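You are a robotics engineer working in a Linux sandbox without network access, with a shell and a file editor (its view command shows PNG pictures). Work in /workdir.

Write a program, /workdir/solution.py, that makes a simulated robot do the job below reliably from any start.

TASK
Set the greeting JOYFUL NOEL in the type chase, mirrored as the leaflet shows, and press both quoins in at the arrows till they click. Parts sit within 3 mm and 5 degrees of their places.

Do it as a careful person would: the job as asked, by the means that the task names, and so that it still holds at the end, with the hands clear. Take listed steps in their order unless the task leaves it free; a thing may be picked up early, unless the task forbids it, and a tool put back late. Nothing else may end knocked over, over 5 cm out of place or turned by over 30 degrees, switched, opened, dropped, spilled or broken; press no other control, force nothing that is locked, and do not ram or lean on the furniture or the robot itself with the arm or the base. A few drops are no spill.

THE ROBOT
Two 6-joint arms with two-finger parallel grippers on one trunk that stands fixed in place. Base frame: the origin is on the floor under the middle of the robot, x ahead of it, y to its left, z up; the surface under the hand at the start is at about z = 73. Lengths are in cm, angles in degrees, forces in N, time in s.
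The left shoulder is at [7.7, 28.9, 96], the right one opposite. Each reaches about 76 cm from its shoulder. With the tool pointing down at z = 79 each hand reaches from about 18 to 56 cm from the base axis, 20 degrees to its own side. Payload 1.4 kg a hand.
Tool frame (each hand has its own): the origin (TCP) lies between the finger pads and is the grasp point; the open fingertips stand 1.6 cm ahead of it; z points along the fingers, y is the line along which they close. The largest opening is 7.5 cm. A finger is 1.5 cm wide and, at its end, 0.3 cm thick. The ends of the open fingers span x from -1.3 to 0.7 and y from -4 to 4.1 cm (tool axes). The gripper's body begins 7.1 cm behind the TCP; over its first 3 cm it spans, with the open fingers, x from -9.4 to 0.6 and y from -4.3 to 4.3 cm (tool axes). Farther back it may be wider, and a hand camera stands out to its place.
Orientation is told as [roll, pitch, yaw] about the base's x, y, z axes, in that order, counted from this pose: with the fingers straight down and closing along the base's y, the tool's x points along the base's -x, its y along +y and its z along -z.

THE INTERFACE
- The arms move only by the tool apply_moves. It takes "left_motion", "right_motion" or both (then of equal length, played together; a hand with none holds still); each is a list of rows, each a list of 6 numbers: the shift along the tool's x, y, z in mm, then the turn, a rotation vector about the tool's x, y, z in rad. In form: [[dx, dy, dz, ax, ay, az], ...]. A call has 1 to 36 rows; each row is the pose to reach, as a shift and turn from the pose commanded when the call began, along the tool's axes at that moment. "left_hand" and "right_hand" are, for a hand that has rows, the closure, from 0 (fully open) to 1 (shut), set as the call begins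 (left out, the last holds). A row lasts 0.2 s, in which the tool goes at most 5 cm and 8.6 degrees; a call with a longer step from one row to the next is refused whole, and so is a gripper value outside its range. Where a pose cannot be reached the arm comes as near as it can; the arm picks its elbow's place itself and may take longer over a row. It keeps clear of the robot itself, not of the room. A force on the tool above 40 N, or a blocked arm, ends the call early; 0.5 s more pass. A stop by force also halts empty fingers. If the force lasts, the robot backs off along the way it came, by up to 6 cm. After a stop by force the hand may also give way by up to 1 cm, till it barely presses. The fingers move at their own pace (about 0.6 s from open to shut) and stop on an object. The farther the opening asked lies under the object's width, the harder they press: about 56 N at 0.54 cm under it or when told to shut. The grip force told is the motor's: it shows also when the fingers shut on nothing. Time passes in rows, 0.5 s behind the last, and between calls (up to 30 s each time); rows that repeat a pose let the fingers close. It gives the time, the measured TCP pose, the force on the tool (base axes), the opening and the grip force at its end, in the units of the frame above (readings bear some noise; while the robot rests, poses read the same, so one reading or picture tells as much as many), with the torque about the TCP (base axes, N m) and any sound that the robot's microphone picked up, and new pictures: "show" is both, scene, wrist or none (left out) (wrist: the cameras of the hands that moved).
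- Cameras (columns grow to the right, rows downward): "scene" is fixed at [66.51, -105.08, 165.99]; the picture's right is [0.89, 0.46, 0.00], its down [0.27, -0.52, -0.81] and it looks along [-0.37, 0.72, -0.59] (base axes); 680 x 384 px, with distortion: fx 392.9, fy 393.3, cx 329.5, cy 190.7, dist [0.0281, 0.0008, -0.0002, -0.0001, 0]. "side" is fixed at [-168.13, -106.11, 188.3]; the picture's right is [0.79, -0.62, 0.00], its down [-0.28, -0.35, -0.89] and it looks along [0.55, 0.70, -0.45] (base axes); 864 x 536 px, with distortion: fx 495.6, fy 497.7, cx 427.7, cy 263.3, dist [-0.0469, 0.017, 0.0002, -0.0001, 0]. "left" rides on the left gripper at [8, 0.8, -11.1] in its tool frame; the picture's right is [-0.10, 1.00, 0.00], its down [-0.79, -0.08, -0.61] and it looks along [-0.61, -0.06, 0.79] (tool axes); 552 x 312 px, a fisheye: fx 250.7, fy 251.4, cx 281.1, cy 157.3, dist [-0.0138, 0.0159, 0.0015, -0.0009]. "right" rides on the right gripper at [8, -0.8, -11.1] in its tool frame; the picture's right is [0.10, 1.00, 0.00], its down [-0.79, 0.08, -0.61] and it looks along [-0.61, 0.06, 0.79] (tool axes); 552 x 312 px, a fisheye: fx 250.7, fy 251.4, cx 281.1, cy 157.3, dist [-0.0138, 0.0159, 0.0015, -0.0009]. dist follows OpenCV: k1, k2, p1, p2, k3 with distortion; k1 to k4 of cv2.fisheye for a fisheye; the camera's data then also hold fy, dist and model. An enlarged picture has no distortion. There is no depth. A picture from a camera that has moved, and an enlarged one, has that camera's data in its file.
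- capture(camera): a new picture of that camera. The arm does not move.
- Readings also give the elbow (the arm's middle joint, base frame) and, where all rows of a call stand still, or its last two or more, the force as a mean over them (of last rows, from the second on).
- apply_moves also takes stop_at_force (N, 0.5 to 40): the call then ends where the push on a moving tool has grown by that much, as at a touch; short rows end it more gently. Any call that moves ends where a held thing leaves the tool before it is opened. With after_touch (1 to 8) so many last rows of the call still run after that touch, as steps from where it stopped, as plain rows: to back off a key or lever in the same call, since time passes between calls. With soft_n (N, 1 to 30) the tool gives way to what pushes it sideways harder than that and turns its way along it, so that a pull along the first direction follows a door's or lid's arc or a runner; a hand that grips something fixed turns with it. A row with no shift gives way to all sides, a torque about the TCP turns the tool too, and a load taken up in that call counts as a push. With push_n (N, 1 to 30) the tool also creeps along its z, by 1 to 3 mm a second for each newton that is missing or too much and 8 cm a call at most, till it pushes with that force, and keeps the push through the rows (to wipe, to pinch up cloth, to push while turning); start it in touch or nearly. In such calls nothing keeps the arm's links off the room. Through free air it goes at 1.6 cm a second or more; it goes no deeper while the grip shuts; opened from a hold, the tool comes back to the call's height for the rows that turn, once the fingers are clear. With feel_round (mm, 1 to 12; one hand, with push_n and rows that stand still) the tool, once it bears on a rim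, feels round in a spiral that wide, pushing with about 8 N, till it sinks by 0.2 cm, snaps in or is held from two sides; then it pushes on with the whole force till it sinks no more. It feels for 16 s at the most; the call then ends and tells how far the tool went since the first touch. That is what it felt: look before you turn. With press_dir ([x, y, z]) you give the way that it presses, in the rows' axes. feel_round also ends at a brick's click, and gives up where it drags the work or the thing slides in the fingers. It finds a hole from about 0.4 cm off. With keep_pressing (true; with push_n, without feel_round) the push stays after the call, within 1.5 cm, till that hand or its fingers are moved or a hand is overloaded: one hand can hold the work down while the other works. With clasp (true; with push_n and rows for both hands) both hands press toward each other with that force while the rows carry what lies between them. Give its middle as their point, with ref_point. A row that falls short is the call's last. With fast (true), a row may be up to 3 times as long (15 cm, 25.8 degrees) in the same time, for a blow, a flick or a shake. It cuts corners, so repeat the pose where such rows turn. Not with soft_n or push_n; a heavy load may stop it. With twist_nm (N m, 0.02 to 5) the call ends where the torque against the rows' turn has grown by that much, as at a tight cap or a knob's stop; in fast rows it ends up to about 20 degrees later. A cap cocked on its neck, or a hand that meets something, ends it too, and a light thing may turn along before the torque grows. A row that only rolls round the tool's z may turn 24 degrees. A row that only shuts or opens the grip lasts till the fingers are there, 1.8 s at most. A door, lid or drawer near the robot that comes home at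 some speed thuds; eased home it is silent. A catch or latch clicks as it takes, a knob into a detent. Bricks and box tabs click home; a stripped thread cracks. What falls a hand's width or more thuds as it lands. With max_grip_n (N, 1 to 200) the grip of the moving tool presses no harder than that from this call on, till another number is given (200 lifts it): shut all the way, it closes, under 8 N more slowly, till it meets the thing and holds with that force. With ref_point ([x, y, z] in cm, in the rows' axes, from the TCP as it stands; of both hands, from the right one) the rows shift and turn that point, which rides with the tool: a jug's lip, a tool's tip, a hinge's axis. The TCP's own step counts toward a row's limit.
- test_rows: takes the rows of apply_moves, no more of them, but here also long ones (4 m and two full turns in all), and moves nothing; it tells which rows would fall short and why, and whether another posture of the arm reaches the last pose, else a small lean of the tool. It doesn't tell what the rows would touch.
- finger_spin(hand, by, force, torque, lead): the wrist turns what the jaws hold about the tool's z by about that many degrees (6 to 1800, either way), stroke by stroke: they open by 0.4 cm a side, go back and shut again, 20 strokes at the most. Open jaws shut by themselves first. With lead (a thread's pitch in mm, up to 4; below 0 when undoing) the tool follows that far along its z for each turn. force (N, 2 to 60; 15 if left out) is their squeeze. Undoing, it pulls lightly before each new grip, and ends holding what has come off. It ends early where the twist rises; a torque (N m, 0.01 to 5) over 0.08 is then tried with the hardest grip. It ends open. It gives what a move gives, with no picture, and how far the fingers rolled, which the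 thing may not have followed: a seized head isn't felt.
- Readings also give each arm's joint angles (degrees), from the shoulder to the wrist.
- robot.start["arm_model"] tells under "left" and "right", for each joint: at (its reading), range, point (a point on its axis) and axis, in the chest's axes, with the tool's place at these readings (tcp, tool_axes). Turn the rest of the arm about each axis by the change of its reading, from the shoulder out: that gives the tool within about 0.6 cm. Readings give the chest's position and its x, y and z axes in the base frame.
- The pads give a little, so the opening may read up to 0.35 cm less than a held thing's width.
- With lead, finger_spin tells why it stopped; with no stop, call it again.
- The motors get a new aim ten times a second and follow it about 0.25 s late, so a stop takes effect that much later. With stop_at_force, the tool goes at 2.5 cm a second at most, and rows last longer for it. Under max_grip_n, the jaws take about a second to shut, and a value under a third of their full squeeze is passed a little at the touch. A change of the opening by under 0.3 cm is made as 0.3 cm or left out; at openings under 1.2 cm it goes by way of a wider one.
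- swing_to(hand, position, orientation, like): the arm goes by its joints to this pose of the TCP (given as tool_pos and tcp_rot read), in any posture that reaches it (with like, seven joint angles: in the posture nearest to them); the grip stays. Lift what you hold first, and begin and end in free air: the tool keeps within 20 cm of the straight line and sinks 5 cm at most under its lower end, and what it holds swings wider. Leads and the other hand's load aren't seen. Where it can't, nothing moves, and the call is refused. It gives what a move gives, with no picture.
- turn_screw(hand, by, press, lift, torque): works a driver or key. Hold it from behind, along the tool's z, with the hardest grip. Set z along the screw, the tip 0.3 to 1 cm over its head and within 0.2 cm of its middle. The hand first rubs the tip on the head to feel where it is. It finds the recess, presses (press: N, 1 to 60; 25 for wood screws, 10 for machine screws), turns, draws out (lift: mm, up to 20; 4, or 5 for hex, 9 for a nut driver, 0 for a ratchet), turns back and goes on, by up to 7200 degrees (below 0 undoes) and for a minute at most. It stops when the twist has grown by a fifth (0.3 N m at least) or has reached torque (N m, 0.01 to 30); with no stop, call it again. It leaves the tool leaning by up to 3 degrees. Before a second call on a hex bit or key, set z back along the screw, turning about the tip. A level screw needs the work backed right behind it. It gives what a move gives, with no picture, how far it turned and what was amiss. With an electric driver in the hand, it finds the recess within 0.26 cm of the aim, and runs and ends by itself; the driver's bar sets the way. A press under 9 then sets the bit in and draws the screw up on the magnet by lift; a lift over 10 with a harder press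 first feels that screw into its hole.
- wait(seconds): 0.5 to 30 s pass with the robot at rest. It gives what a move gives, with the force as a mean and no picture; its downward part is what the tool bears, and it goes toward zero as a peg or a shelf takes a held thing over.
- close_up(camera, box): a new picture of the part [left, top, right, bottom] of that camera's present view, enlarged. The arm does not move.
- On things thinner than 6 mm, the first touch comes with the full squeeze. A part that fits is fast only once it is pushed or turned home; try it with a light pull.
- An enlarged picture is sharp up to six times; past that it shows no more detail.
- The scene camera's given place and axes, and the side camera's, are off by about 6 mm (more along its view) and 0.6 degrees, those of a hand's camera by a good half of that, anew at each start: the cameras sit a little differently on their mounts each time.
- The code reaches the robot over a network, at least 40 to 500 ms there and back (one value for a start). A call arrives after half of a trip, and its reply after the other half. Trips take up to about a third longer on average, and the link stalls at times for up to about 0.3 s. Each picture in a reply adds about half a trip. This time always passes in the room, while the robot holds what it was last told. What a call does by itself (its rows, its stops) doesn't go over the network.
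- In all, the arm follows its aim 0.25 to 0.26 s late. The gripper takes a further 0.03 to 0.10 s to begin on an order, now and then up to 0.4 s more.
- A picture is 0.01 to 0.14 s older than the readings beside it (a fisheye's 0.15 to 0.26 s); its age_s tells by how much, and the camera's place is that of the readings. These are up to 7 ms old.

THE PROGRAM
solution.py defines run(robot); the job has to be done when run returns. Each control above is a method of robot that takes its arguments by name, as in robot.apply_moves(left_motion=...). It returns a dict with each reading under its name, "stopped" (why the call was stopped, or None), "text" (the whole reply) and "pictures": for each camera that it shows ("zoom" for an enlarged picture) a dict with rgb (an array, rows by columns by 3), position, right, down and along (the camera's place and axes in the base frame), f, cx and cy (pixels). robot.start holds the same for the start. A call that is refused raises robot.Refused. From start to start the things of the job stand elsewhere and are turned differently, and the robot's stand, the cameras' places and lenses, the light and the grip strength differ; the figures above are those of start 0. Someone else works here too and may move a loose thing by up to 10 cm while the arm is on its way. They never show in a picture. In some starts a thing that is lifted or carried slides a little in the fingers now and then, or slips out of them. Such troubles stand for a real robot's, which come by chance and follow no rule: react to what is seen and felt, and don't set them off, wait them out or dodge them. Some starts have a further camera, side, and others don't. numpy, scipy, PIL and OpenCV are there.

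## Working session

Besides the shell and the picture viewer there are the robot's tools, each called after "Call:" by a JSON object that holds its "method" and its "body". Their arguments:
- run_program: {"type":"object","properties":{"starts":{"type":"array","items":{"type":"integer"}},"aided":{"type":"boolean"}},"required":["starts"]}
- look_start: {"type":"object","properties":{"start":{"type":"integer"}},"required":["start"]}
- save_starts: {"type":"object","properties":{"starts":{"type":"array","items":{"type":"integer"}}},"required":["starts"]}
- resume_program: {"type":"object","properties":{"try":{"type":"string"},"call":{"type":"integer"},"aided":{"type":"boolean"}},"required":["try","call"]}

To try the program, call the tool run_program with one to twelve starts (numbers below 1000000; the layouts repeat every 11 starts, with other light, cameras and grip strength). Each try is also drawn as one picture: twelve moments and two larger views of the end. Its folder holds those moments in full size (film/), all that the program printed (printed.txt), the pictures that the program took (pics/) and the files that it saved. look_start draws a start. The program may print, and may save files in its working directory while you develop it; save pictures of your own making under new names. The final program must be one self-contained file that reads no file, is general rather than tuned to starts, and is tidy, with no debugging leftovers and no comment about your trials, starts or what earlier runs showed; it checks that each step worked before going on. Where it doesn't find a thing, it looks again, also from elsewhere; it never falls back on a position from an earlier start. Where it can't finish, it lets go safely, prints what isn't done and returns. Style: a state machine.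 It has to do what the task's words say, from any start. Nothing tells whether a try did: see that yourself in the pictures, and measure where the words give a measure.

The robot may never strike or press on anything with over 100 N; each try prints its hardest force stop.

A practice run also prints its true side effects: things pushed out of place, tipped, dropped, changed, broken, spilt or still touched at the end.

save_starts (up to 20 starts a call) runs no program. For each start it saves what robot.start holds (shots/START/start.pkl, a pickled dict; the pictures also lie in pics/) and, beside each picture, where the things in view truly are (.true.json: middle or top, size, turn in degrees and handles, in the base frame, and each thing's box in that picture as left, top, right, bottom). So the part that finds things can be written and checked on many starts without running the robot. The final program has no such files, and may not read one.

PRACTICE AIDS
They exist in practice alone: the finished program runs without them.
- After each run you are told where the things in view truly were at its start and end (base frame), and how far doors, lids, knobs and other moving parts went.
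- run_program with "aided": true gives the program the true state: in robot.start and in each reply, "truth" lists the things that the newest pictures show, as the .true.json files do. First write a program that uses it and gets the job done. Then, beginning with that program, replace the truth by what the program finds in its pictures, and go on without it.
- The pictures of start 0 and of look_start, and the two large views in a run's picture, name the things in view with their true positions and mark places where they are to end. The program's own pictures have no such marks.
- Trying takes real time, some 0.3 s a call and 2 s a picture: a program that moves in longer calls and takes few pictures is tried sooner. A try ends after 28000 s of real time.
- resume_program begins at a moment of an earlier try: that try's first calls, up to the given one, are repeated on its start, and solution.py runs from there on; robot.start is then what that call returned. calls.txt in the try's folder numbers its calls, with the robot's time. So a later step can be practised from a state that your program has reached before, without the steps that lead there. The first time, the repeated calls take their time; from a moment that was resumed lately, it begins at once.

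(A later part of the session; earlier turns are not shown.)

```bash
cd /workdir && cat src/d_arm.py src/e_bench.py
```

```text
# ---------------------------------------------------------------------------------------- arms

WIDE_BOX = [141, 0, 421, 240]
FISHEYE_SIZE = np.array([552, 312])
Sight = namedtuple("Sight", "q tcp information")


class ArmModel:
    """Where an arm truly is for its read joint angles, learnt from its camera's views of the
    chase: the place of its base, small errors in each link, its sag and its encoders' gains."""

    LINK_DOUBT = np.array([[0.2] * 3 + [4 * DEG if k == axis else 0.5 * DEG for k in (X, Y, Z)]
                           for axis in AXES])
    DOUBT = np.r_[30, 30, 1.5, 0.5 * DEG, 0.5 * DEG, 20 * DEG, LINK_DOUBT.ravel(), [2 * DEG] * 4, [0.01] * 6]

    def __init__(self, base):
        self.base, self.errors, self.sights = base, np.zeros(len(self.DOUBT)), []

    def pose(self, q, errors=None):
        errors = self.errors if errors is None else errors
        links = from_step(errors[..., :42].reshape(-1, 6)).reshape(errors.shape[:-1] + (7, 4, 4))
        slopes = np.cumsum(q[..., 1:4], -1) - (0, FOREARM_BEND, 0)
        loads = np.cumsum((np.sin(slopes) * (0.8, 0.47, 0.08))[..., ::-1], -1)[..., ::-1]
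        q = q + errors[..., 46:] * (q - (JOINT_LOW + JOINT_HIGH) / 2)
        q[..., 1:4] += errors[..., 42:45] * loads
        q[..., 4] += errors[..., 45] * 0.06 * np.sin(q[..., 4])
        T = self.base @ links[..., 0, :, :]
        for k, axis in enumerate(AXES):
            T = T @ turn(axis, q[..., k]) @ (links[..., k + 1, :, :] @ LINKS[k])
        return T

    def root(self):
        return self.base @ from_step(self.errors[:6])

    def joints(self, T, rounds=4):
        """The read joint angles at which the TCP truly has the pose(s)."""
        nominal = inv(self.root()) @ T
        for _ in range(rounds):
            q = inverse(nominal)
            nominal = forward(q) @ inv(self.pose(q)) @ T
        return inverse(nominal)

    def learn(self, q, tcp, information):
        """Takes in a TCP pose that was measured against the chase."""
        spread = 30 * np.linalg.inv(information + 1e-3 * np.eye(6)) + np.diag([0.02] * 3 + [1e-3] * 3) ** 2
        self.sights.append(Sight(q, tcp, np.linalg.inv(spread)))
        qs, tcps, weights = map(np.array, zip(*self.sights))
        nudges = np.r_[np.zeros((1, len(self.DOUBT))), 1e-5 * np.eye(len(self.DOUBT))]
        for tolerance in (1e6, 1e3, 100, 30, 30):
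            seen = self.pose(qs[:, None], self.errors + nudges) @ inv(tcps)[:, None]
            steps = to_step(seen.reshape(-1, 4, 4)).reshape(len(qs), -1, 6)
            misses, J = steps[:, 0], (steps[:, 1:] - steps[:, :1]) / 1e-5
            misfit = np.einsum("ni,nij,nj->n", misses, weights, misses)
            trust = 1 / (1 + misfit / tolerance) ** 2 if len(qs) > 3 else np.ones(len(qs))
            pulls = J @ weights * trust[:, None, None]
            self.errors = self.errors - np.linalg.solve(
                np.einsum("nai,nbi->ab", pulls, J) + stiffness_of(self.DOUBT),
                np.einsum("nai,ni->a", pulls, misses) + self.errors / self.DOUBT ** 2)


class Interrupted(Exception):
    """The robot ended a motion early."""


def camera_pose(picture):
    axes = np.array([picture[key] for key in ("right", "down", "along")]).T
    return frame(Rotation.from_matrix(axes).as_matrix(), picture["position"])


class Arm:
    """One arm with its gripper and camera. Its joints trail their aim by friction, so q is what
    they read and aim is what they were told."""

    def __init__(self, robot, name, work):
        self.robot, self.name, self.side = robot, name, 1 if name == "left" else -1
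        self.shoulder = shift(robot.start["chest position"]) @ shift(6, 30 * self.side, 0)
        self.model = ArmModel(inv(work) @ self.shoulder)
        self.read(robot.start)
        self.aim, self.droop = self.q, np.zeros(6)
        self.lens = robot.start["pictures"][name]
        self.read_mount = inv(self.shoulder @ forward(self.q)) @ camera_pose(self.lens)
        self.mount = self.read_mount

    @property
    def tcp(self):
        return self.model.pose(self.q)

    def read(self, reply):
        turned = Rotation.from_euler("xyz", reply[self.name + "_tcp_rot"], degrees=True)
        tcp = inv(self.shoulder) @ frame(turned.as_matrix(), reply[self.name + "_tool_pos"]) @ DOWNWARD
        q = inverse(tcp)
        q[1:4] = np.array(reply[self.name + "_joint angles"])[[1, 3, 4]] * DEG
        self.q, self.opening = blend(q, 0.04 * DEG, tcp), reply[self.name + "_grip_width"]
        self.reply = reply

    def anchor(self, rise=0.0):
        """Gives the arm an absolute aim at, or just above, where it is."""
        aim = inverse(shift(0, 0, rise) @ forward(self.q))
        tcp = self.shoulder @ forward(aim) @ inv(DOWNWARD)
        angles = Rotation.from_matrix(tcp[:3, :3]).as_euler("xyz", degrees=True)
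        try:
            self.read(self.robot.swing_to(hand=self.name, position=tcp[:3, 3].tolist(),
                                          orientation=angles.tolist()))
            self.aim = aim
        except self.robot.Refused:
            self.aim = self.q

    def send(self, aims, opening=None, **options):
        """Plays the joint aims as rows, one each 0.2 s."""
        if opening is not None:
            options[self.name + "_hand"] = float(np.clip(1 - opening / MAX_OPENING, 0, 1))
        for first in range(0, len(aims), 36):
            part = np.clip(aims[first:first + 36], JOINT_LOW - 1.5 * DEG, JOINT_HIGH + 2.5 * DEG)
            rows = to_step(inv(forward(self.aim)) @ forward(part)) * (10, 10, 10, 1, 1, 1)
            self.read(self.robot.apply_moves(**{self.name + "_motion": rows.tolist()}, **options))
            self.aim = part[-1]
            if self.reply["stopped"] or "out of reach" in self.reply["text"]:
                reason = self.reply["stopped"] or "out of reach"
                self.anchor()
                raise Interrupted(reason)

    def aims_along(self, waypoints, pace):
        """Aims that take the joints through the waypoints, leading each by its friction."""
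        aims, q, aim = [], self.q, self.aim
        for goal in waypoints:
            lead = np.where(np.abs(goal - q) > 0.03 * DEG, np.sign(goal - q) * JOINT_FRICTION,
                            np.clip(aim - q - self.droop, -JOINT_FRICTION, JOINT_FRICTION))
            line = forward(np.linspace(aim, goal + lead + self.droop, 9))
            length, angle = distance(line[:-1], line[1:])
            count = int(8 * max(length.max() / pace, angle.max() / (7.5 * DEG))) + 1
            aims += list(np.linspace(aim, goal + lead + self.droop, count + 1)[1:])
            q, aim = goal, aims[-1]
        return aims

    def move(self, waypoints, pace=4.0, opening=None, pause=1):
        aims = self.aims_along(waypoints, pace)
        self.send(aims + aims[-1:] * pause, opening)

    def slide(self, *poses, opening=None, pace=1.0):
        self.move(self.line(*poses), pace, opening)

    def line(self, *poses):
        """Waypoints on straight lines from the TCP through the poses."""
        start, points = self.tcp, []
        for goal in poses:
            step = to_step(inv(start) @ goal)
            count = int(np.linalg.norm(step[:3]) / 1.5) + 1
            points += [start @ from_step(step * k / count) for k in range(1, count + 1)]
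            start = goal
        qs = self.model.joints(np.array(points))
        if joint_room(qs).min() < -3 * DEG:
            raise Interrupted("out of reach")
        return list(qs)

    def settle(self, goal, tolerance=0.25, opening=None):
        """Goes to the pose through free air, making up for the joints' droop if it falls short."""
        for _ in range(4):
            waypoints = self.line(goal)
            self.move(waypoints, 1.0, opening)
            if np.linalg.norm((self.tcp - goal)[:3, 3] * (1, 1, 0.7)) < tolerance:
                break
            self.droop = np.clip(self.droop + 0.4 * (waypoints[-1] - self.q), -1.5 * DEG, 1.5 * DEG)

    def grip(self, opening):
        self.send([self.aim] * (2 + int(abs(opening - self.opening) / 2)), opening)

    def pushing(self, q, force):
        """The aim at which the TCP, held at q, pushes with that force (work frame, N)."""
        wrench = np.r_[np.asarray(force, float) @ self.model.pose(q)[:3, :3] / 100, 0, 0, 0]
        torque = wrench @ tool_jacobian(q)
        return q + torque / JOINT_SPRING + np.clip(torque / JOINT_SPRING, -JOINT_FRICTION, JOINT_FRICTION)

    def box_around(self, point, half):
        """The part of the camera's view, that many pixels to each side of a point in the TCP's frame."""
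        seen = carry(inv(self.mount), point)
        angle = np.arctan2(np.hypot(*seen[:2]), seen[Z])
        middle = unit(seen[:2]) * angle * self.lens["f"] + (self.lens["cx"], self.lens["cy"])
        middle = np.clip(middle, half, FISHEYE_SIZE - half)
        return [int(v) for v in np.r_[middle - half, middle + half]]

    def picture(self, box):
        """An enlarged picture that was taken with the arm at rest."""
        for _ in range(3):
            picture, before = self.robot.close_up(camera=self.name, box=box)["pictures"]["zoom"], self.q
            self.q = blend(before, 0.1 * DEG, inv(self.shoulder) @ camera_pose(picture) @ inv(self.read_mount))
            if distance(forward(before), forward(self.q))[0] < 0.08:
                break
        return picture

    def look(self, box=WIDE_BOX):
        picture = self.picture(box)
        return View(picture, self.tcp @ self.mount, moved(inv(self.mount), hand_bodies(self.opening)))

    def learn(self, view, chase):
        """Improves the arm's model by a fit of the chase in the newest view, and the view by it."""
        self.model.learn(self.q, inv(chase.pose) @ view.eye @ inv(self.mount), chase.information)
        view.eye = self.tcp @ self.mount

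# ----------------------------------------------------------------------------------- the bench

BARS = [Body(solid, np.eye(4)) for solid in CHASE.solids]
FIXTURES = BARS + [Body(solid, np.eye(4)) for solid in [TABLE, SLAB, CHASE_BED] + CLEATS]
FIXTURES.append(Body(LEAFLET, LEAFLET_POSE))
ROBOT_BASE = cuboid((-25, 7), (-75, 75), (-12, -3))


class Part:
    def __init__(self, shape, pose, certainty):
        self.shape, self.pose, self.certainty = shape, pose, certainty
        self.slot, self.inspected, self.failures = None, False, 0

    def gap(self, point):
        return gaps(np.array([point]), [Body(self.shape.hull, self.pose)])[0]


class Bench:
    """The parts that have been seen and are not in a hand."""

    def __init__(self):
        self.parts = []

    def loose(self, shape=None):
        return [part for part in self.parts if part.slot is None and shape in (None, part.shape)]

    def in_slot(self, slot):
        return next((part for part in self.parts if part.slot is slot), None)

    def missing(self):
        return Counter(slot.shape for slot in FORME) - Counter(part.shape for part in self.parts)

    def remove(self, part):
        self.parts = [other for other in self.parts if other is not part]

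    def bodies(self, without=None):
        return [Body(part.shape.hull, part.pose) for part in self.parts if part is not without]

    def obstacles(self, arm, without=None):
        return FIXTURES + [Body(ROBOT_BASE, arm.model.root())] + self.bodies(without)

    def update(self, view):
        """Follows the loose parts that should show in the view, and enters new ones."""
        known, fits = [part for part in self.parts if part.slot], []
        for part in self.loose():
            others = self.bodies(part) + BARS
            if exposure(view, part.shape, part.pose, others) > 0.85 and scale_at(view, part.pose) > 10:
                fit = track(view, part.shape, part.pose, others)
                if fit.score > GOOD_FIT:
                    fits.append(fit)
                elif fit.score < 0.15:
                    part.certainty *= 0.3
                if fit.score > 0.8 and (part.shape.printed or part.inspected):
                    known.append(part)
        self.parts = [part for part in self.parts if part.slot or part.certainty > 0.12]
        for fit in fits + find_parts(view, lambda point: all(part.gap(point) > 0.8 for part in known)):
            self.note(view, fit)

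    def note(self, view, fit):
        """Enters a fit unless a surer one has shown a part in its place."""
        new = Part(fit.shape, fit.pose, credit(fit) * fit.in_view * min(scale_at(view, fit.pose) / 25, 1.5) ** 0.5)
        rivals = [old for old in self.parts if min(old.gap(new.pose[:3, 3]), new.gap(old.pose[:3, 3])) < 0.4]
        if all(old.slot is None and old.certainty < new.certainty for old in rivals):
            same = [old for old in rivals if old.shape is new.shape]
            if same:
                same[0].pose, same[0].certainty, new = new.pose, new.certainty, same[0]
            self.parts = [old for old in self.parts if old not in rivals] + [new]


def scale_at(view, pose):
    """Pixels to the centimetre."""
    return view.focal / np.linalg.norm(pose[:3, 3] - view.eye[:3, 3])


def gaps(points, bodies):
    """The distance from each point to the nearest body's box, below zero inside it."""
    least = np.full(points.shape[:-1], 20.0)
    if not least.size:
        return least
    flat = points.reshape(-1, 3)
    low, high = flat.min(0) - 6, flat.max(0) + 6
    for solid, pose in bodies:
        corners = carry(pose, solid.corners)
        if (corners.max(0) > low).all() and (corners.min(0) < high).all():
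            beyond = np.abs((flat - carry(pose, solid.middle)) @ pose[:3, :3]) - solid.half
            gap = np.linalg.norm(np.maximum(beyond, 0), axis=1) + np.minimum(beyond.max(1), 0)
            least = np.minimum(least, gap.reshape(least.shape))
    return least


def hand_points(opening):
    """Points on the hand, in the TCP's frame, and the room that each needs round it."""
    points = list(HAND_BULK)
    for z in (1.6, 1.0, 0.3, -0.5, -1.5, -3.1, -4.6):
        front, thick = (np.interp(-z, -FINGER[:, 0], FINGER[:, k]) for k in (1, 2))
        room = 0.1 + 0.05 * (TIP[Z] - z)
        for x in np.linspace(FINGER_BACK, front, 3 if z > 0 else 5):
            points += [((x, side * (opening / 2 + y), z), room) for side in (1, -1) for y in (0, thick)]
    return tuple(map(np.array, zip(*points)))


def shape_points(shape):
    return grid(*[np.linspace(-h, h, 2 + int(h)) for h in shape.half])


def clearance(tcps, opening, bodies, load=None):
    """The room left round the hand, and round the points that it carries, at each TCP pose."""
    points, room = hand_points(opening)
    if load is not None:
        points, room = np.r_[points, load], np.r_[room, np.zeros(len(load))]
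    return (gaps(carry(tcps, points), bodies) - room).min(-1)


def raised(arm, q, height):
    """The joint angles with the hand that much higher, and nearer where its reach needs that."""
    tcp = forward(q)
    inward = -unit(tcp[:3, 3] * (1, 1, 0))
    qs = inverse(shift(UP * height + np.arange(0, 13, 2)[:, None] * inward) @ tcp)
    return np.clip(qs[np.argmax(joint_room(qs) > 0)], JOINT_LOW, JOINT_HIGH)


def route(arm, goal, bodies, opening, load=None):
    """Waypoints from where the arm is to the goal's joint angles that keep clear of the bodies."""
    def room(waypoints):
        qs = np.concatenate([np.linspace(a, b, 2 + int(np.abs(b - a).max() / (2.5 * DEG)))
                             for a, b in zip([arm.q] + waypoints, waypoints)])
        return clearance(arm.model.pose(qs), opening, bodies, load).min()

    need = min(1.2, clearance(arm.model.pose(np.array([arm.q, goal])), opening, bodies, load).min() - 0.1)
    routes = [[goal]]
    for height in (2, 5, 9, 14):
        ends = [raised(arm, q, height) for q in (arm.q, goal)]
        middle = (ends[0] + ends[1]) / 2
        routes += [[raised(arm, (arm.q + goal) / 2, height), goal], ends + [goal],
                   [ends[0], raised(arm, middle, height), ends[1], goal]]
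    return next((r for r in routes if room(r) > need), None) or max(routes, key=room)


def viewpoints(arm, target, bodies):
    """Joint angles from which the camera faces the target, each with its line of sight."""
    yaw, pitch, reach = grid(np.arange(0, 360, 15) * DEG, np.arange(-35, 56, 10) * DEG,
                             (18, 21, 24, 28, 32)).T
    attitude, ray = tool_attitude(yaw, pitch), np.array([-np.sin(15 * DEG), 0, np.cos(15 * DEG)])
    sights = carry(attitude, ray) * reach[:, None]
    tcps = shift(target - sights - carry(attitude, arm.mount[:3, 3])) @ attitude
    qs = arm.model.joints(tcps)
    good = (joint_room(qs) > 0) & (unit(sights)[:, Z] < -0.4)
    good[good] = clearance(tcps[good], MAX_OPENING, bodies) > 1.5
    good &= carry(tcps, TIP)[:, Z] > 5
    return qs[good], sights[good]


def viewpoint(arm, target, bodies, bearings=None, slant=25 * DEG, reach=27):
    """The cost and joint angles of the viewpoint nearest to a view of one of these bearings, that
    slant and that reach."""
    qs, sights = viewpoints(arm, target, bodies)
    if not len(qs):
        return np.inf, None
    if bearings is None:
        off = np.arccos(-unit(sights)[:, Z]) - slant
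    else:
        wanted = carry(turn(Z, bearings) @ turn(Y, -slant), -UP)
        off = np.arccos(np.clip(unit(sights) @ wanted.T, -1, 1)).min(1)
    costs = (off / (15 * DEG)) ** 2 + ((np.linalg.norm(sights, axis=1) - reach) / 5) ** 2
    costs += 0.4 * np.abs(qs - arm.q).max(1)
    return costs.min(), qs[costs.argmin()]
```

```bash
cd /workdir && cat src/f_plan.py
```

```text
# ------------------------------------------------------------------------------------ planning

HOVER = 4.5
FINGER_GAP = 0.87        # left between a block and its neighbour for the finger that sets it
RELEASE = 0.5            # how much wider than a part the fingers open in the chase
PITCH_STEP = 5 * DEG
RESTS = np.array([UPRIGHT, *ON_SIDES])
SPOTS = grid((-21.5, -26), np.arange(-28, 29, 8), (TABLE_TOP,))
Pick = namedtuple("Pick", "cost arm part grip hold opening")
Drop = namedtuple("Drop", "cost pose into_slot")


def penalty(room, ample, weight):
    """A cost that grows as the room falls under what is ample, and forbids where there is none."""
    return np.where(room < 0, np.inf, weight * np.maximum(1 - room / ample, 0))


def reach_cost(arm, tcps, slack=0.0):
    qs = arm.model.joints(np.stack([tcps, shift(0, 0, HOVER) @ tcps]), rounds=2)
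    return penalty(joint_room(qs).min(0) + slack, 12 * DEG, 0.3)


def cheapest(costs, extra, batch=100):
    """The least cost and its index, where the extra cost is worked out only as far as needed."""
    order, best = np.argsort(costs, axis=None), (np.inf, None)
    for first in range(0, min(np.isfinite(costs).sum(), 60 * batch), batch):
        index = np.unravel_index(order[first:first + batch], costs.shape)
        if costs[index][0] >= best[0]:
            break
        total = costs[index] + extra(index)
        if total.min() < best[0]:
            best = total.min(), tuple(i[total.argmin()] for i in index)
    return best


def grip_width(shape, grip):
    return 2 * shape.hull.half[np.abs(grip[..., :3, Y]).argmax(-1)]


def tilt_costs(shape):
    """The steps of pitch by which a part may be let go askew, to fall flat, and their costs."""
    return {k: 0.25 * abs(k) for k in ((-1, 0, 1) if shape is QUOIN else (0,) if shape is RULE else range(-2, 3))}


class Grips:
    """The ways to hold a shape, indexed by closing direction, pitch and place of the fingertips,
    and the poses in which it can be set down on the table, indexed by face, spot and direction."""

    def __init__(self, shape, arms):
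        closings = turn(Z, np.array((90, 270) if shape is RULE else (0, 90, 180, 270)) * DEG)
        closings = np.r_[closings, shift(shape.hull.middle) @ turn(X, np.array((90, -90)) * DEG)]
        attitudes = closings[:, None] @ tool_attitude(0, np.arange(-np.pi, np.pi, PITCH_STEP))
        along, aside, depth = grid((0, -2.5, 2.5, -5, 5) if shape is RULE else (0,),
                                   (0,) if shape is RULE else (0.2, 0.7, -0.3),
                                   (0.6, 0.3, 0.0, -0.3, -0.6)).T
        self.poses = (shift(np.outer(along, (0, 1, 0))) @ attitudes[:, :, None]
                      @ shift(np.c_[aside, 0 * depth, depth] - TIP))
        self.widths = grip_width(shape, attitudes[:, 0])
        self.costs = np.array([self.hold_cost(shape, p, w) for p, w in zip(self.poses, self.widths)])
        rests = shift(-np.outer(lowest_point(shape, RESTS), UP)) @ RESTS
        self.rests = (shift(SPOTS)[:, None] @ turn(Z, np.arange(0, 360, 15) * DEG) @ rests[:, None, None])
        self.rests = self.rests.reshape(len(rests), -1, 4, 4)
        self.ground = np.array([[self.ground_cost(rest @ p, w) for p, w in zip(self.poses, self.widths)]
                                for rest in rests])
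        self.reach = np.array([self.reach_table(arm, attitudes @ shift(-TIP)) for arm in arms])

    @staticmethod
    def hold_cost(shape, poses, width):
        """Small pads, long levers and a finger on the printing face make a hold dear."""
        cell, on_face = 0.15, shape.printed and abs(poses[0, 0, Z, Y]) > 0.5
        solid = shape.hull if on_face else shape.solids[0]
        pad = grid(np.arange(FINGER_BACK - cell / 2, -3, -cell), (0,), np.arange(TIP[Z] - cell / 2, -1, -cell))
        pad = pad[pad[:, X] > np.interp(-pad[:, Z], -FINGER[:, 0], FINGER[:, 1])]
        pads = [carry(poses, pad + (0, side * (width / 2 - 0.02), 0)) for side in (1, -1)]
        touching = np.all([(p @ solid.normals.T < solid.offsets).all(-1) for p in pads], 0)
        middle = (np.mean(pads, 0) * touching[..., None]).sum(-2) / np.maximum(touching.sum(-1), 1)[..., None]
        bulk = gaps(carry(poses, np.array([p for p, _ in HAND_BULK])), [Body(shape.hull, np.eye(4))])
        return (penalty(touching.sum(-1) * cell ** 2 - 0.7, 1.6, 0.8) + penalty(bulk.min(-1) - 0.7, 1, 0)
                + 0.1 * np.linalg.norm(middle, axis=-1) + 1.0 * on_face)

    @staticmethod
    def ground_cost(tcps, width):
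        points, room = hand_points(width + 1.5)
        return penalty((carry(tcps, points)[..., Z] - room).min(-1) - 0.05, 0.4, 0.4)

    def reach_table(self, arm, attitudes):
        table = np.full(self.rests.shape[:2] + attitudes.shape[:2], np.inf)
        corners = np.array([(9.1, 0, -10.3), (-9.4, -4.5, -7.1), (-9.4, 4.5, -7.1), (-4.4, 0, -22)])
        for face, rests in enumerate(self.rests):
            usable = np.isfinite(self.ground[face]).any(-1)
            tcps = rests[:, None] @ attitudes[usable]
            room = gaps(carry(tcps, corners), [Body(SLAB, np.eye(4)), Body(ROBOT_BASE, arm.model.root())])
            table[face][:, usable] = reach_cost(arm, tcps) + penalty(room.min(-1) - 1, 2, 0.2)
        return table


class Planner:
    """Finds the cheapest chain of picks, with stops on the table between, that ends in a slot.
    A pick costs 1; tight joints, little room and weak holds cost extra."""

    def __init__(self, arms, bench):
        self.arms, self.bench, self.tables = arms, bench, {}
        self.slot = self.grips = self.rest_values = self.hold_values = None

    def slot_poses(self):
        """The poses in which the part may be let go in the chase, and their costs."""
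        shape, pose = self.slot.shape, self.slot.pose
        gap = FINGER_GAP if shape.name in LETTERS else 0.0
        heights = np.array((0.5, 0.75, 1.0, 1.2) if shape is QUOIN else (0.0, 0.25, 0.5))
        spins = turn(Z, np.array((0, np.pi) if shape.two_way else (0,)))
        poses = shift(np.outer(heights, UP) - (0, gap, 0))[:, None] @ pose @ spins
        return poses.reshape(-1, 4, 4), np.repeat(0.5 * (heights - heights[0]), len(spins))

    def slot_costs(self, arm, grips, slack=0.0):
        """For each grip the cost of setting the part in the chase in each of the slot's poses."""
        poses, costs = self.slot_poses()
        tcps = poses @ grips[:, None]
        steep = np.arccos(-tcps[..., Z, Z].clip(-1, 1))
        costs = costs + reach_cost(arm, tcps, 15 * DEG * slack) + np.maximum(steep - 30 * DEG, 0)
        widths = np.broadcast_to(grip_width(self.slot.shape, grips)[:, None], costs.shape)
        for width in np.unique(widths):
            some = np.isfinite(costs) & (widths == width)
            room = clearance(tcps[some], width + RELEASE, self.bench.obstacles(arm))
            costs[some] += penalty(room + slack, 0.15 + slack, 0.2)
        return costs

    def aim(self, slot, part=None):
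        """Works out what is still to pay from each hold, and from each pose on the table."""
        self.slot, solid = slot, slot.shape.solids[0]
        if solid not in self.tables:
            self.tables[solid] = Grips(slot.shape, self.arms)
        grips = self.grips = self.tables[solid]
        direct = np.full((len(self.arms),) + grips.costs.shape, np.inf)
        for costs, arm in zip(direct, self.arms):
            some = np.isfinite(grips.costs) & (grips.poses[..., Z, Z] < -0.4)
            costs[some] = self.slot_costs(arm, grips.poses[some]).min(-1)
        spine = np.outer(np.linspace(-1, 1, 5), (0, slot.shape.half[Y], 0))
        others = [Body(SLAB, shift(3, 0, 0))] + self.bench.bodies(part)
        crowded = penalty(gaps(carry(grips.rests, spine), others).min(-1) - 5.5, 5, 0.4)
        self.hold_values = direct
        for _ in range(3):
            picks = (grips.ground + grips.costs + self.hold_values[:, None]).min(-1)
            self.rest_values = 1 + crowded + (grips.reach + picks[:, :, None]).min((0, 3, 4))
            drops = (grips.reach + self.rest_values[..., None, None]).min(2)
            drops = (drops[..., None] + grips.ground).min(1)
            self.hold_values = np.min([direct] + [np.roll(drops, k, 2) + cost
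                                                  for k, cost in tilt_costs(slot.shape).items()], 0)

    def best_pick(self, part):
        """The best pick of a part. The fingers may meet it askew, and turn it square as they shut."""
        grips, best = self.grips, Pick(np.inf, None, part, None, None, None)
        rolls, yaws = grid((0, -10, 10, -20, 20), (0, -12, 12, -24, 24)).T * DEG
        pose = levelled(part.shape, part.pose)
        for arm, values in zip(self.arms, self.hold_values):
            some = np.isfinite(values + grips.costs) & ((pose @ grips.poses)[..., Z, Z] < -0.1)
            if not some.any():
                continue
            holds = grips.poses[some]
            tcps = (pose @ holds)[:, None]
            pivots = shift(carry(tcps, TIP))
            level = np.cross(tcps[..., :3, Y], UP)
            skews = Rotation.from_rotvec((unit(level) * rolls[:, None] + UP * yaws[:, None]).reshape(-1, 3))
            tcps = pivots @ frame(skews.as_matrix()).reshape(-1, len(rolls), 4, 4) @ inv(pivots) @ tcps
            costs = 1 + (values + grips.costs)[some][:, None] + 6 * np.abs(rolls) + 3 * np.abs(yaws)
            costs += reach_cost(arm, tcps)
            widths = grip_width(part.shape, holds)

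            def room_costs(index):
                return self.opening_costs(arm, part, pose, tcps[index], widths[index[0]])

            cost, index = cheapest(costs, lambda index: room_costs(index)[0].min(0))
            if cost < best.cost:
                room, openings = room_costs(tuple(np.array(index)[:, None]))
                best = Pick(cost, arm, part, inv(pose) @ tcps[index], holds[index[0]],
                            openings[room.argmin(), 0])
        return best

    def still_good(self, pick, tcp):
        """Whether a pick can be made at this TCP pose, now that its part has been seen closely."""
        room = clearance(tcp, pick.opening, self.bench.obstacles(pick.arm, pick.part))
        return room > -0.25 and joint_room(pick.arm.model.joints(tcp)) > -2 * DEG

    def opening_costs(self, arm, part, pose, tcps, widths):
        """For a few openings, the cost of the room round the fingers as they come down."""
        openings = np.minimum(widths + np.array([1.2, 2.2, 3.4])[:, None], MAX_OPENING)
        costs = np.zeros(openings.shape)
        way = shift(approach(tcps) * np.array([0, 1.5])[:, None, None]) @ tcps
        for opening in np.unique(openings):
            some, which = np.nonzero(openings == opening)
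            around = clearance(way[:, which], opening, self.bench.obstacles(arm, part)).min(0)
            astride = clearance(way[:, which], opening, [Body(part.shape.hull, pose)]).min(0)
            costs[some, which] = penalty(around, 0.45, 0.5) + penalty(astride - 0.2, 0.65, 0.3)
        return costs, openings

    def best_drop(self, arm, hold):
        """Where to put the part that the arm holds with this TCP pose in the part's frame."""
        shape, costs = self.slot.shape, self.slot_costs(arm, hold[None], slack=0.15)[0]
        if np.isfinite(costs.min()):
            return Drop(costs.min(), self.slot_poses()[0][costs.argmin()], True)
        steps, extra = zip(*tilt_costs(shape).items())
        tilts = frame(Rotation.from_rotvec(np.outer(steps, hold[:3, Y]) * PITCH_STEP).as_matrix())
        poses = self.grips.rests[:, :, None] @ tilts
        poses = shift((TABLE_TOP - lowest_point(shape, poses))[..., None] * UP) @ poses
        costs = self.rest_values[..., None] + extra + reach_cost(arm, poses @ hold, 2 * DEG)
        opening, bodies = grip_width(shape, hold) + 1.5, self.bench.obstacles(arm)
        cost, index = cheapest(costs, lambda index: penalty(
            clearance(poses[index] @ hold, opening, bodies) + 0.25, 0.65, 0.6))
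        return Drop(cost, None if index is None else poses[index], False)

    def best_poke(self, part, point, yaws, force):
        """The arm and TCP pose with which shut fingertips best stand at the point, beside or on
        a part, and push with that force."""
        yaw, pitch = grid(yaws, np.arange(-30, 51, 5) * DEG).T
        attitudes = tool_attitude(yaw, pitch)
        corners = carry(attitudes, [(FINGER_BACK, 0, TIP[Z]), (FINGER[0, 1], 0, TIP[Z])])
        lowest = corners.mean(1) + np.clip(pitch / (20 * DEG), -1, 1)[:, None] * (corners[:, 0] - corners[:, 1]) / 2
        lowest[:, Z] = corners[..., Z].min(1)
        tcps, choices = shift(point - lowest) @ attitudes, []
        for arm in self.arms:
            costs = reach_cost(arm, tcps) + penalty(clearance(tcps, 0, self.bench.obstacles(arm, part)) + 0.2, 0.3, 0.5)
            for k in np.flatnonzero(np.isfinite(costs)):
                q = arm.model.joints(tcps[k])
                aim = arm.pushing(q, force)
                cost = costs[k] + 2 * np.abs(aim - q).max() + 0.15 * np.abs(q - arm.q).max() + 0.5 * abs(pitch[k])
                choices.append((cost + penalty(joint_room(aim), DEG, 0), arm, tcps[k]))
        return min(choices, key=lambda choice: choice[0], default=(np.inf, None, None))


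def above(tcp, height=HOVER):
    return shift(approach(tcp) * height) @ tcp


def approach(tcps):
    """The way, square to the closing direction and as upright as may be, by which a hand leaves."""
    closing = tcps[..., :3, Y]
    return unit(UP - closing * closing[..., Z:])


def levelled(shape, pose, ground=True, limit=5 * DEG):
    """A measured pose, made level if it nearly is, and then set on the ground."""
    if lean_of(pose) < limit * (0.4 if shape is RULE else 1):
        axis = pose[:3, np.abs(pose[Z, :3]).argmax()]
        normal = np.cross(axis * np.sign(axis[Z]), UP)
        pose = frame(Rotation.from_rotvec(unit(normal) * lean_of(pose)).as_matrix() @ pose[:3, :3], pose[:3, 3])
    points = carry(pose, shape_points(shape))
    sunk = (ground_height(points) - points[:, Z]).max()
    return shift(0, 0, sunk if ground and abs(sunk) < 0.6 and lean_of(pose) < DEG else 0) @ pose
```

```bash
cd /workdir && cat src/g_job.py; cat src/hooks.py
```

```text
# ------------------------------------------------------------------------------------- the job

FIRST_GUESS = shift(55, 0, 74)
PARKED = np.array([55, 15, 85, 65, 0, 0]) * DEG
HELD_DOUBT = (0.5, 0.06, 0.5, 0.02, 0.2, 0.02)
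PRESS_FORCES = (14, 22, 29, 35)
MOST_PICKS, MOST_POKES = 12, 5

# Where to look for parts on the left of the bench: x, y, bearing and slant of the line of sight.
SURVEY = [(-13, 6, 0, 32), (-12, 26, 10, 32), (-8, 33, -80, 32), (6, 28, -20, 32), (10, 14, -30, 32),
          (-12, 18, -70, 32)]
SEARCH = [(x, y, bearing, 48) for bearing in (0, -80, 80, 180) for x in (-17, -4, 9, -28)
          for y in (0, 14, 28, 42)]


class Eyes:
    """Moves the arms from view to view, one at a time, and keeps the bench's record."""

    def __init__(self, robot):
        self.bench, self.active = Bench(), None
        self.arms = [Arm(robot, name, FIRST_GUESS) for name in ("left", "right")]

    def travel(self, arm, goal, opening=None, load=None):
        if self.active not in (arm, None):
            self.park(self.active)
        self.active, arm.droop = arm, 0.5 * arm.droop
        width = max(arm.opening, opening or 0)
        arm.move(route(arm, goal, self.bench.obstacles(arm), width, load), opening=opening, pause=2)

    def park(self, arm):
        self.travel(arm, PARKED * (arm.side, 1, 1, 1, 1, 1))
        self.active = None

    def find_fingers(self, arm):
        for swing in (25, 0, 45, -20):
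            self.travel(arm, np.array([swing * arm.side, 12, 122, 62, 0, 0]) * DEG, MAX_OPENING)
            view = View(arm.picture(arm.box_around(TIP, 88)), arm.read_mount, [])
            mount = locate_camera(view, arm.opening)
            if mount is not None:
                arm.mount = mount
                return True
        return False

    def find_chase(self, arm):
        for x, y in ((0, 0), (0, 12), (0, -12), (-12, 0), (-12, 20), (-12, -20), (8, 20), (8, -20)):
            goal = viewpoint(arm, np.array([x, y, 0]), self.bench.obstacles(arm), reach=34)[1]
            if goal is not None:
                self.travel(arm, goal)
                view = arm.look()
                chase = search_chase(view)
                if chase:
                    arm.learn(view, chase)
                    return True
        return False

    def calibrate(self, arm):
        views = []
        for _ in range(9):
            qs, sights = viewpoints(arm, np.zeros(3), self.bench.obstacles(arm))
            qs = qs[(np.linalg.norm(sights, axis=1) > 20) & (unit(sights)[:, Z] < -0.6)]
            known = np.array([sight.q for sight in arm.model.sights] + [q for q, _ in views])
            novelty = np.linalg.norm((qs[:, None] - known) * (1, 1, 1, 1, 1, 0.5), axis=2).min(1)
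            self.travel(arm, qs[np.abs(novelty - 0.5 * len(arm.model.sights)).argmin()], MAX_OPENING)
            view = arm.look()
            self.sight_chase(arm, view)
            views.append((arm.q, view))
            if len(arm.model.sights) >= 6:
                break
        for q, view in views:
            view.eye = arm.model.pose(q) @ arm.mount
            self.bench.update(view)
        return len(arm.model.sights) >= 4

    def sight_chase(self, arm, view, in_hand=()):
        """Lets the arm learn from the chase where enough of it shows; then the fit is returned."""
        bodies = self.bench.bodies() + list(in_hand)
        fits = [fit_chase(view, np.eye(4), bodies)]
        if fits[0].score < 0.7 and fits[0].in_view > 0.4:
            fits.append(catch_chase(view, np.eye(4), bodies, 4 * DEG))
        chase = max(fits, key=lambda fit: fit.score)
        if chase.score > (0.55 if len(arm.model.sights) < 6 else 0.45) and chase.in_view > 0.25:
            eye = inv(chase.pose) @ view.eye
            arm.learn(view, chase)
            return eye

    def look_at(self, target, bearings, slant, reach, half=None):
        """A view of the target by the arm that has the best one; None if neither has any."""
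        choices = [(*viewpoint(arm, target, self.bench.obstacles(arm), bearings, slant, reach), arm)
                   for arm in self.arms]
        _, goal, arm = min(choices, key=lambda choice: choice[0] + 1.5 * (choice[2] is not self.active))
        if goal is None:
            return None
        self.travel(arm, goal, MAX_OPENING)
        view = arm.look(arm.box_around(carry(inv(arm.tcp), target), half) if half else WIDE_BOX)
        self.sight_chase(arm, view)
        return view

    def scan(self, x, y, bearing, slant):
        view = self.look_at(np.array([x, y, 0.0]), [bearing * DEG], slant * DEG, 27)
        if view:
            self.bench.update(view)


class Job(Eyes):
    """The state machine. Each state is a method that returns the next one."""

    def __init__(self, robot):
        super().__init__(robot)
        self.planner = Planner(self.arms, self.bench)
        self.slot = self.part = self.pick = self.hold = self.drop = None
        self.picks = self.pokes = 0
        self.places, self.clicked = [], []

    def run(self):
        state = self.get_ready
        while state:
            try:
                state = state()
            except Interrupted:
                state = self.recover

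    def get_ready(self):
        for arm in self.arms:
            arm.anchor(1.0)
            self.park(arm)
        for arm in list(self.arms):
            if self.find_fingers(arm) and self.find_chase(arm) and self.calibrate(arm):
                continue
            self.park(arm)
            self.arms.remove(arm)
        return self.survey if self.arms else self.finish

    def survey(self):
        for side in (-1, 1):
            for x, y, bearing, slant in SURVEY:
                self.scan(x, y * side, bearing * side, slant)
        self.plan_search()
        return self.search

    def plan_search(self, near=None):
        self.places = [(x, y * side, bearing * side, slant) for x, y, bearing, slant in SEARCH
                       for side in (1, -1) if y or side > 0]
        if near is not None:
            self.places.sort(key=lambda place: np.hypot(*(near[:2] - place[:2])))
            self.places[:0] = [(*near[:2], bearing, slant)
                               for bearing, slant in ((0, 20), (80, 45), (-80, 45), (0, 50), (180, 45))]

    def search(self):
        """Looks from place after place till every part is accounted for."""
        while self.bench.missing() and self.places:
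            self.scan(*self.places.pop(0))
        return self.choose

    def choose(self):
        slot = next((slot for slot in FORME if not self.bench.in_slot(slot)), None)
        if slot is None:
            return self.finish
        if slot is not self.slot:
            self.slot, self.picks = slot, 0
        parts = self.bench.loose(slot.shape)
        if not parts or self.picks >= MOST_PICKS:
            return self.finish
        self.planner.aim(slot)
        self.pick = min(map(self.planner.best_pick, parts), key=lambda pick: pick.cost + pick.part.failures)
        self.part = self.pick.part
        if not self.part.inspected and (self.part.shape is QUOIN or self.part.certainty < 0.6
                                        or self.pick.arm is None):
            return self.inspect
        return self.take if self.pick.arm else self.finish

    def inspect(self):
        """Takes a close look at the chosen part: at its letter, or along the quoin at its taper."""
        part, before = self.part, self.part.certainty
        way = part.pose[:3, Y] if part.shape is QUOIN else -part.pose[:3, Z]
        bearing = np.arctan2(way[Y], way[X])
        bearings = [bearing, bearing + np.pi] if part.shape is QUOIN else [bearing] if way[Z] > -0.7 else None
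        view = self.look_at(part.pose[:3, 3], bearings, (40 if bearings else 20) * DEG, 21,
                            120 if part.shape is RULE else 70)
        part.inspected = True
        if view:
            part.certainty = 0.13
            self.bench.update(view)
        if part in self.bench.parts and part.certainty > 0.13 or not view:
            return self.choose
        return self.lost

    def lost(self):
        self.bench.remove(self.part)
        self.plan_search(self.part.pose[:3, 3])
        self.picks += 1
        return self.search

    def take(self):
        arm, part, shape = self.pick.arm, self.part, self.part.shape
        expected = levelled(shape, part.pose)
        self.picks += 1
        self.travel(arm, arm.model.joints(above(expected @ self.pick.grip)), MAX_OPENING)
        view = arm.look(arm.box_around(carry(inv(arm.tcp), part.pose[:3, 3]), 140 if shape is RULE else 100))
        fit = track(view, shape, expected, self.bench.bodies(part) + BARS)
        self.bench.update(view)
        if fit.score < GOOD_FIT or part not in self.bench.parts:
            return self.inspect
        part.pose = fit.pose
        tcp = levelled(shape, fit.pose, False) @ self.pick.grip
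        if not self.planner.still_good(self.pick, tcp):
            return self.choose
        arm.settle(above(tcp, 2.5), 0.35, self.pick.opening)
        arm.settle(tcp)
        arm.grip(0)
        self.hold = self.pick.hold
        if not self.holding():
            part.failures += 1
            self.let_go(self.pick.opening)
            return self.inspect
        self.bench.remove(part)
        arm.slide(shift(0, 0, HOVER) @ arm.tcp, pace=1.5)
        return self.carry

    def holding(self):
        return self.hold is not None and -0.45 < self.active.opening - grip_width(self.part.shape, self.hold) < 0.3

    def let_go(self, opening):
        arm, self.hold = self.active, None
        arm.grip(opening)
        arm.slide(above(arm.tcp), pace=1.5)

    def carry(self):
        """Brings the part over the place where it is to go, and sees how it sits in the fingers."""
        arm, shape = self.active, self.part.shape
        for _ in range(3):
            self.drop = self.planner.best_drop(arm, self.hold)
            if self.drop.pose is None:
                return self.finish
            load = carry(inv(self.hold), shape_points(shape))
            tcp = shift(0, 0, 3.3 - lowest_point(shape, self.drop.pose)) @ self.drop.pose @ self.hold
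            self.travel(arm, arm.model.joints(tcp), load=load)
            if not self.holding():
                return self.recover
            view = arm.look(arm.box_around(load.mean(0), 140 if shape is RULE else 110))
            view.eye = arm.mount
            fit = track(view, shape, inv(self.hold), doubt=HELD_DOUBT)
            view.eye = arm.tcp @ arm.mount
            before, self.hold = self.hold, inv(fit.pose) if fit.score > 0.3 else self.hold
            if self.drop.into_slot:
                self.sight_chase(arm, view, [Body(shape.hull, arm.tcp @ fit.pose)])
            length, angle = distance(before, self.hold)
            if length < 0.5 and angle < 6 * DEG:
                break
        return self.insert if self.drop.into_slot else self.put_down

    def put_down(self):
        arm, part = self.active, self.part
        tcp = self.drop.pose @ self.hold
        arm.settle(shift(0, 0, 1.0) @ tcp, 0.3)
        arm.slide(shift(0, 0, -0.4) @ tcp, pace=0.6)
        arm.move([arm.q])
        part.pose, part.certainty = levelled(part.shape, arm.tcp @ inv(self.hold), True, 15 * DEG), 0.6
        self.bench.parts.append(part)
        self.let_go(min(grip_width(part.shape, self.hold) + 1.5, MAX_OPENING))
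        return self.choose

    def insert(self):
        arm, part, shape = self.active, self.part, self.part.shape
        goal, bottom = self.drop.pose, lowest_point(shape, self.drop.pose)
        for x, y, yaw in ((0, 0, 0), (0.22, 0, 0), (-0.22, 0, 0), (0, 0.25, 1), (0, -0.25, -1), (0.45, 0, 0),
                          (-0.45, 0, 0)):
            tcp = shift(x, y, 0) @ goal @ turn(Z, yaw * DEG) @ self.hold
            arm.settle(shift(0, 0, CHASE_TOP + 0.45 - bottom) @ tcp, 0.2)
            arm.slide(shift(0, 0, CHASE_TOP - 0.8 - bottom) @ tcp, pace=0.4)
            if carry(arm.tcp @ inv(self.hold), (0, 0, -shape.half[Z]))[Z] < max(CHASE_TOP - 0.4, bottom + 0.2):
                break
        else:
            arm.slide(shift(0, 0, 2) @ arm.tcp)
            self.picks += 1
            return self.carry if self.picks < MOST_PICKS else self.finish
        arm.slide(shift(0, 0, -0.35) @ tcp, pace=0.4)
        arm.move([arm.q])
        part.pose, part.slot, self.pokes = shift(0, goal[Y, 3] - self.slot.pose[Y, 3], 0) @ self.slot.pose, self.slot, 0
        self.bench.parts.append(part)
        self.let_go(grip_width(shape, self.hold) + RELEASE)
        return self.nudge if shape.name in LETTERS else self.check

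    def nudge(self):
        """Pushes the newest block along its row against its neighbour, with shut fingertips."""
        part, self.pokes = self.part, self.pokes + 1
        side = part.pose[Y, 3] - part.shape.half[X]
        _, arm, tcp = self.planner.best_poke(part, np.array([self.slot.pose[X, 3], side - 0.75, CHASE_TOP + 0.2]),
                                             (0, np.pi), (0, 2, 0))
        if arm is None:
            return self.finish
        self.travel(arm, arm.model.joints(above(tcp, 2.5)), 0)
        arm.settle(tcp)
        home = shift(0, 0.4 + self.slot.pose[Y, 3] - part.pose[Y, 3], 0) @ tcp
        pushing = arm.pushing(arm.model.joints(home), (0, 1.0 + 0.5 * self.pokes, 0)) + arm.droop
        arm.send(arm.aims_along(arm.line(home), 0.4) + [pushing] * 2)
        arm.slide(shift(0, -0.6, 0) @ home, shift(0, -0.6, 3) @ home)
        part.pose = self.slot.pose
        return self.check

    def press(self):
        """Presses on the middle of the part's top: a quoin harder and harder till it clicks."""
        part, self.pokes = self.part, self.pokes + 1
        forces = PRESS_FORCES if part.shape is QUOIN else (6,)
        top = carry(part.pose, UP * (part.shape.hull.middle + part.shape.hull.half))
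        _, arm, tcp = self.planner.best_poke(part, top, np.arange(0, 360, 30) * DEG, (0, 0, -max(forces)))
        if arm is None:
            return self.finish
        self.travel(arm, arm.model.joints(above(tcp, 2.5)), 0)
        arm.settle(above(tcp, 0.6), 0.2)
        arm.slide(above(tcp, -0.4), pace=0.4)
        touch = arm.q
        for force in forces:
            aim = arm.pushing(touch, (0, 0, -force)) + arm.droop
            arm.send(list(np.linspace(arm.aim, aim, 6)[1:]) + [aim])
            if "click" in arm.reply["text"]:
                self.clicked.append(self.slot)
                break
        arm.send(list(np.linspace(arm.aim, arm.q + arm.droop, 6)[1:]))
        arm.slide(above(arm.tcp, 3))
        return self.check

    def check(self):
        """Measures the newest part against its place."""
        part, slot, shape = self.part, self.slot, self.part.shape
        view = self.look_at(slot.pose[:3, 3] * (0.6, 0.6, 1), None, 25 * DEG, 24, 110)
        fit = track(view, shape, part.pose, self.bench.bodies(part) + BARS, (0.5, 1, 0.5, 0.1, 0.1, 0.1))
        if fit.score < 0.3:
            part.slot = None
            return self.lost
        part.pose = fit.pose
        offset = fit.pose[:3, 3] - slot.pose[:3, 3]
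        self.note_check(fit, offset)
        if self.pokes >= MOST_POKES:
            return self.finish
        if shape is QUOIN:
            return self.choose if any(s is slot for s in self.clicked) else self.press
        if offset[Z] > 0.3 or lean_of(fit.pose) > 6 * DEG:
            return self.press
        if offset[Y] < -0.18 and shape is not RULE:
            return self.nudge
        part.pose = slot.pose
        return self.choose

    def note_check(self, fit, offset):
        pass

    def recover(self):
        arm = self.active
        if self.holding():
            arm.slide(shift(0, 0, 2) @ arm.tcp)
            self.picks += 1
            return self.carry if self.picks < MOST_PICKS else self.finish
        if self.hold is not None:
            self.part.pose, self.hold = arm.tcp @ inv(self.hold), None
            return self.lost
        arm.move([raised(arm, arm.q, 4)], pace=1.5)
        self.picks += 1
        return self.choose

    def finish(self):
        if self.active:
            self.park(self.active)
        undone = [slot.shape.name for slot in FORME if not self.bench.in_slot(slot)]
        print("Not set: " + ", ".join(undone) if undone else "The forme is set and locked.")


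def run(robot):
    Job(robot).run()


# ---- development hooks
import pickle, time, traceback
np.set_printoptions(linewidth=200, suppress=True, precision=2)
LOG = []
MMD = np.array([10, 10, 10, 57.3, 57.3, 57.3])
JOB = None
def trace(*a):
    with open('trace.txt', 'a') as f: print(*a, file=f)
def _wrap(cls, name, after):
    f = getattr(cls, name)
    def g(self, *a, **k):
        r = f(self, *a, **k); after(self, r, *a, **k); return r
    setattr(cls, name, g)
def describe(shape, pose):
    return '%s(%.2f,%.2f,%.2f|%.0f t%.0f)' % (shape.name, *pose[:3, 3], np.arctan2(-pose[0, 1], pose[1, 1]) / DEG, np.arccos(np.clip(pose[2, 2], -1, 1)) / DEG)
def att(T):
    return '(%.1f,%.1f,%.1f y%.0f p%.0f r%.0f)' % (*carry(T, TIP), np.degrees(np.arctan2(-T[0, 1], T[1, 1])), np.degrees(np.arctan2(-T[2, 0], -T[2, 2])), np.degrees(np.arcsin(T[2, 1])))
def world_step(A, B):
    return np.r_[B[:3, 3] - A[:3, 3], Rotation.from_matrix(B[:3, :3] @ A[:3, :3].T).as_rotvec()] * MMD
NP = [0]
def _pic(arm, pic, box):
    NP[0] += 1
    ok, jpg = cv2.imencode('.png', pic['rgb'])
    LOG.append(dict(kind='pic', n=NP[0], arm=arm.name, q=arm.q.copy(), png=jpg, pic={k: v for k, v in pic.items() if k != 'rgb'}, opening=arm.opening, eye=arm.tcp @ arm.mount, mount=arm.mount, t=arm.reply['time'], fits=[],
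                    parts=[(p.shape.name, p.pose, p.certainty, p.slot is not None) for p in JOB.bench.parts]))
_wrap(Arm, 'picture', _pic)
def lastpic(): return next(e for e in LOG[::-1] if e['kind'] == 'pic')
_send0 = Arm.send
def _send(arm, aims, opening=None, **k):
    try: _send0(arm, aims, opening, **k)
    except Interrupted as e:
        trace('   INTERRUPTED', e, 'open', arm.opening, att(arm.tcp)); raise
    finally:
        LOG.append(dict(kind='move', arm=arm.name, q=arm.q.copy(), aims=np.array(aims), t=arm.reply['time'], state=STATE[0], tcp=arm.tcp, opening=arm.opening, text=arm.reply['text'], force=arm.reply[arm.name + '_force']))
    snd = [l for l in arm.reply['text'].splitlines() if 'sound' in l or 'click' in l or 'thud' in l]
    if snd: trace('   SOUND', snd)
    if STATE[0] in VERBOSE: trace('     move t%.1f n%d' % (arm.reply['time'], len(aims)), att(arm.tcp), 'z%.2f' % carry(arm.tcp, TIP)[2], 'w%.2f' % arm.opening, 'F', arm.reply[arm.name + '_force'], 'lag', (arm.aim - arm.q) / DEG)
Arm.send = _send
VERBOSE = ('press',)
_settle0 = Arm.settle
def _settle(arm, goal, tol=0.25, opening=None):
    n = len(LOG); _settle0(arm, goal, tol, opening)
    if STATE[0] == 'insert' or len(LOG) - n > 2: trace('   settle', len(LOG) - n, world_step(goal, arm.tcp), 'droop', arm.droop / DEG)
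Arm.settle = _settle
def _slide(arm, r, *poses, **k):
    if STATE[0] in ('insert', 'put_down') and k.get('pace', 1) < 1: trace('   slide', world_step(poses[-1], arm.tcp), 'part z %.2f' % (arm.tcp @ inv(JOB.hold))[2, 3])
_wrap(Arm, 'slide', _slide)
def _grip(arm, r, opening): trace('   grip %.2f -> %.2f' % (opening, arm.opening), arm.reply[arm.name + '_grip_force'])
_wrap(Arm, 'grip', _grip)
_learn = Arm.learn
def learn(arm, view, chase):
    before = to_step(chase.pose); eye = inv(chase.pose) @ view.eye; lastpic()['fits'].append(('chase', inv(view.eye) @ chase.pose, chase.score)); _learn(arm, view, chase)
    if STATE[0] not in ('get_ready', 'survey', 'search'): trace('   learn #%d' % NP[0], arm.name[0], 's%.2f v%.2f' % (chase.score, chase.in_view), before * MMD, '->', to_step(view.eye @ inv(eye)) * MMD)
Arm.learn = learn
_track = track
def track(view, shape, guess, *a, **k):
    import sys
    fit = _track(view, shape, guess, *a, **k)
    if sys._getframe(1).f_code.co_name != 'update':
        lastpic()['fits'].append((shape.name, inv(view.eye) @ fit.pose, fit.score)); lastpic()['guess'] = inv(view.eye) @ guess
        trace('   track #%d' % NP[0], shape.name, 's%.2f v%.2f' % (fit.score, fit.in_view), world_step(guess, fit.pose))
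    return fit
def _check(job, fit, offset): trace('   CHECK', job.part.shape.name, offset * 10, 'lean %.1f' % (lean_of(fit.pose) / DEG), describe(fit.shape, fit.pose))
Job.note_check = _check
STATE = ['']
def _run(job):
    global JOB
    JOB, state = job, job.get_ready
    t0 = time.time()
    try:
        while state:
            n = STATE[0] = state.__name__
            extra = ''
            if n == 'take': extra = '%s %s %.1f %s open %.1f' % (describe(job.part.shape, job.part.pose), job.pick.arm.name, job.pick.cost, att(job.part.pose @ job.pick.grip), job.pick.opening) + ' SKEW' * int(distance(job.pick.grip, job.pick.hold)[1] > .01)
            if n in ('insert', 'put_down'): extra = '%s %s cost %.1f' % (describe(job.part.shape, job.drop.pose), att(job.drop.pose @ job.hold), job.drop.cost)
            if n in ('inspect', 'lost'): extra = describe(job.part.shape, job.part.pose) + ' %.2f' % job.part.certainty
            if n == 'search': extra = str([s.name for s in job.bench.missing()])
            if n == 'choose' and job.slot is None: extra = ' '.join(describe(p.shape, p.pose) + '%.2f' % p.certainty for p in job.bench.parts)
            if n != 'choose' or extra: trace(n.upper(), 't%.0f #%d' % (max(a.reply['time'] for a in job.arms), NP[0]), extra)
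            try: state = state()
            except Interrupted as e: state = job.recover; trace('   interrupted:', e)
    except Exception:
        trace(traceback.format_exc()); print(traceback.format_exc())
    trace('END real %.0f s, %d pictures, %d moves' % (time.time() - t0, NP[0], len(LOG) - NP[0]))
    pickle.dump(dict(log=LOG, arms={a.name: dict(base=a.model.base, errors=a.model.errors, mount=a.mount, read_mount=a.read_mount, sights=[tuple(s) for s in a.model.sights]) for a in job.arms},
                     parts=[(p.shape.name, p.pose, p.certainty) for p in job.bench.parts]), open('log.pkl', 'wb'))
Job.run = _run
```

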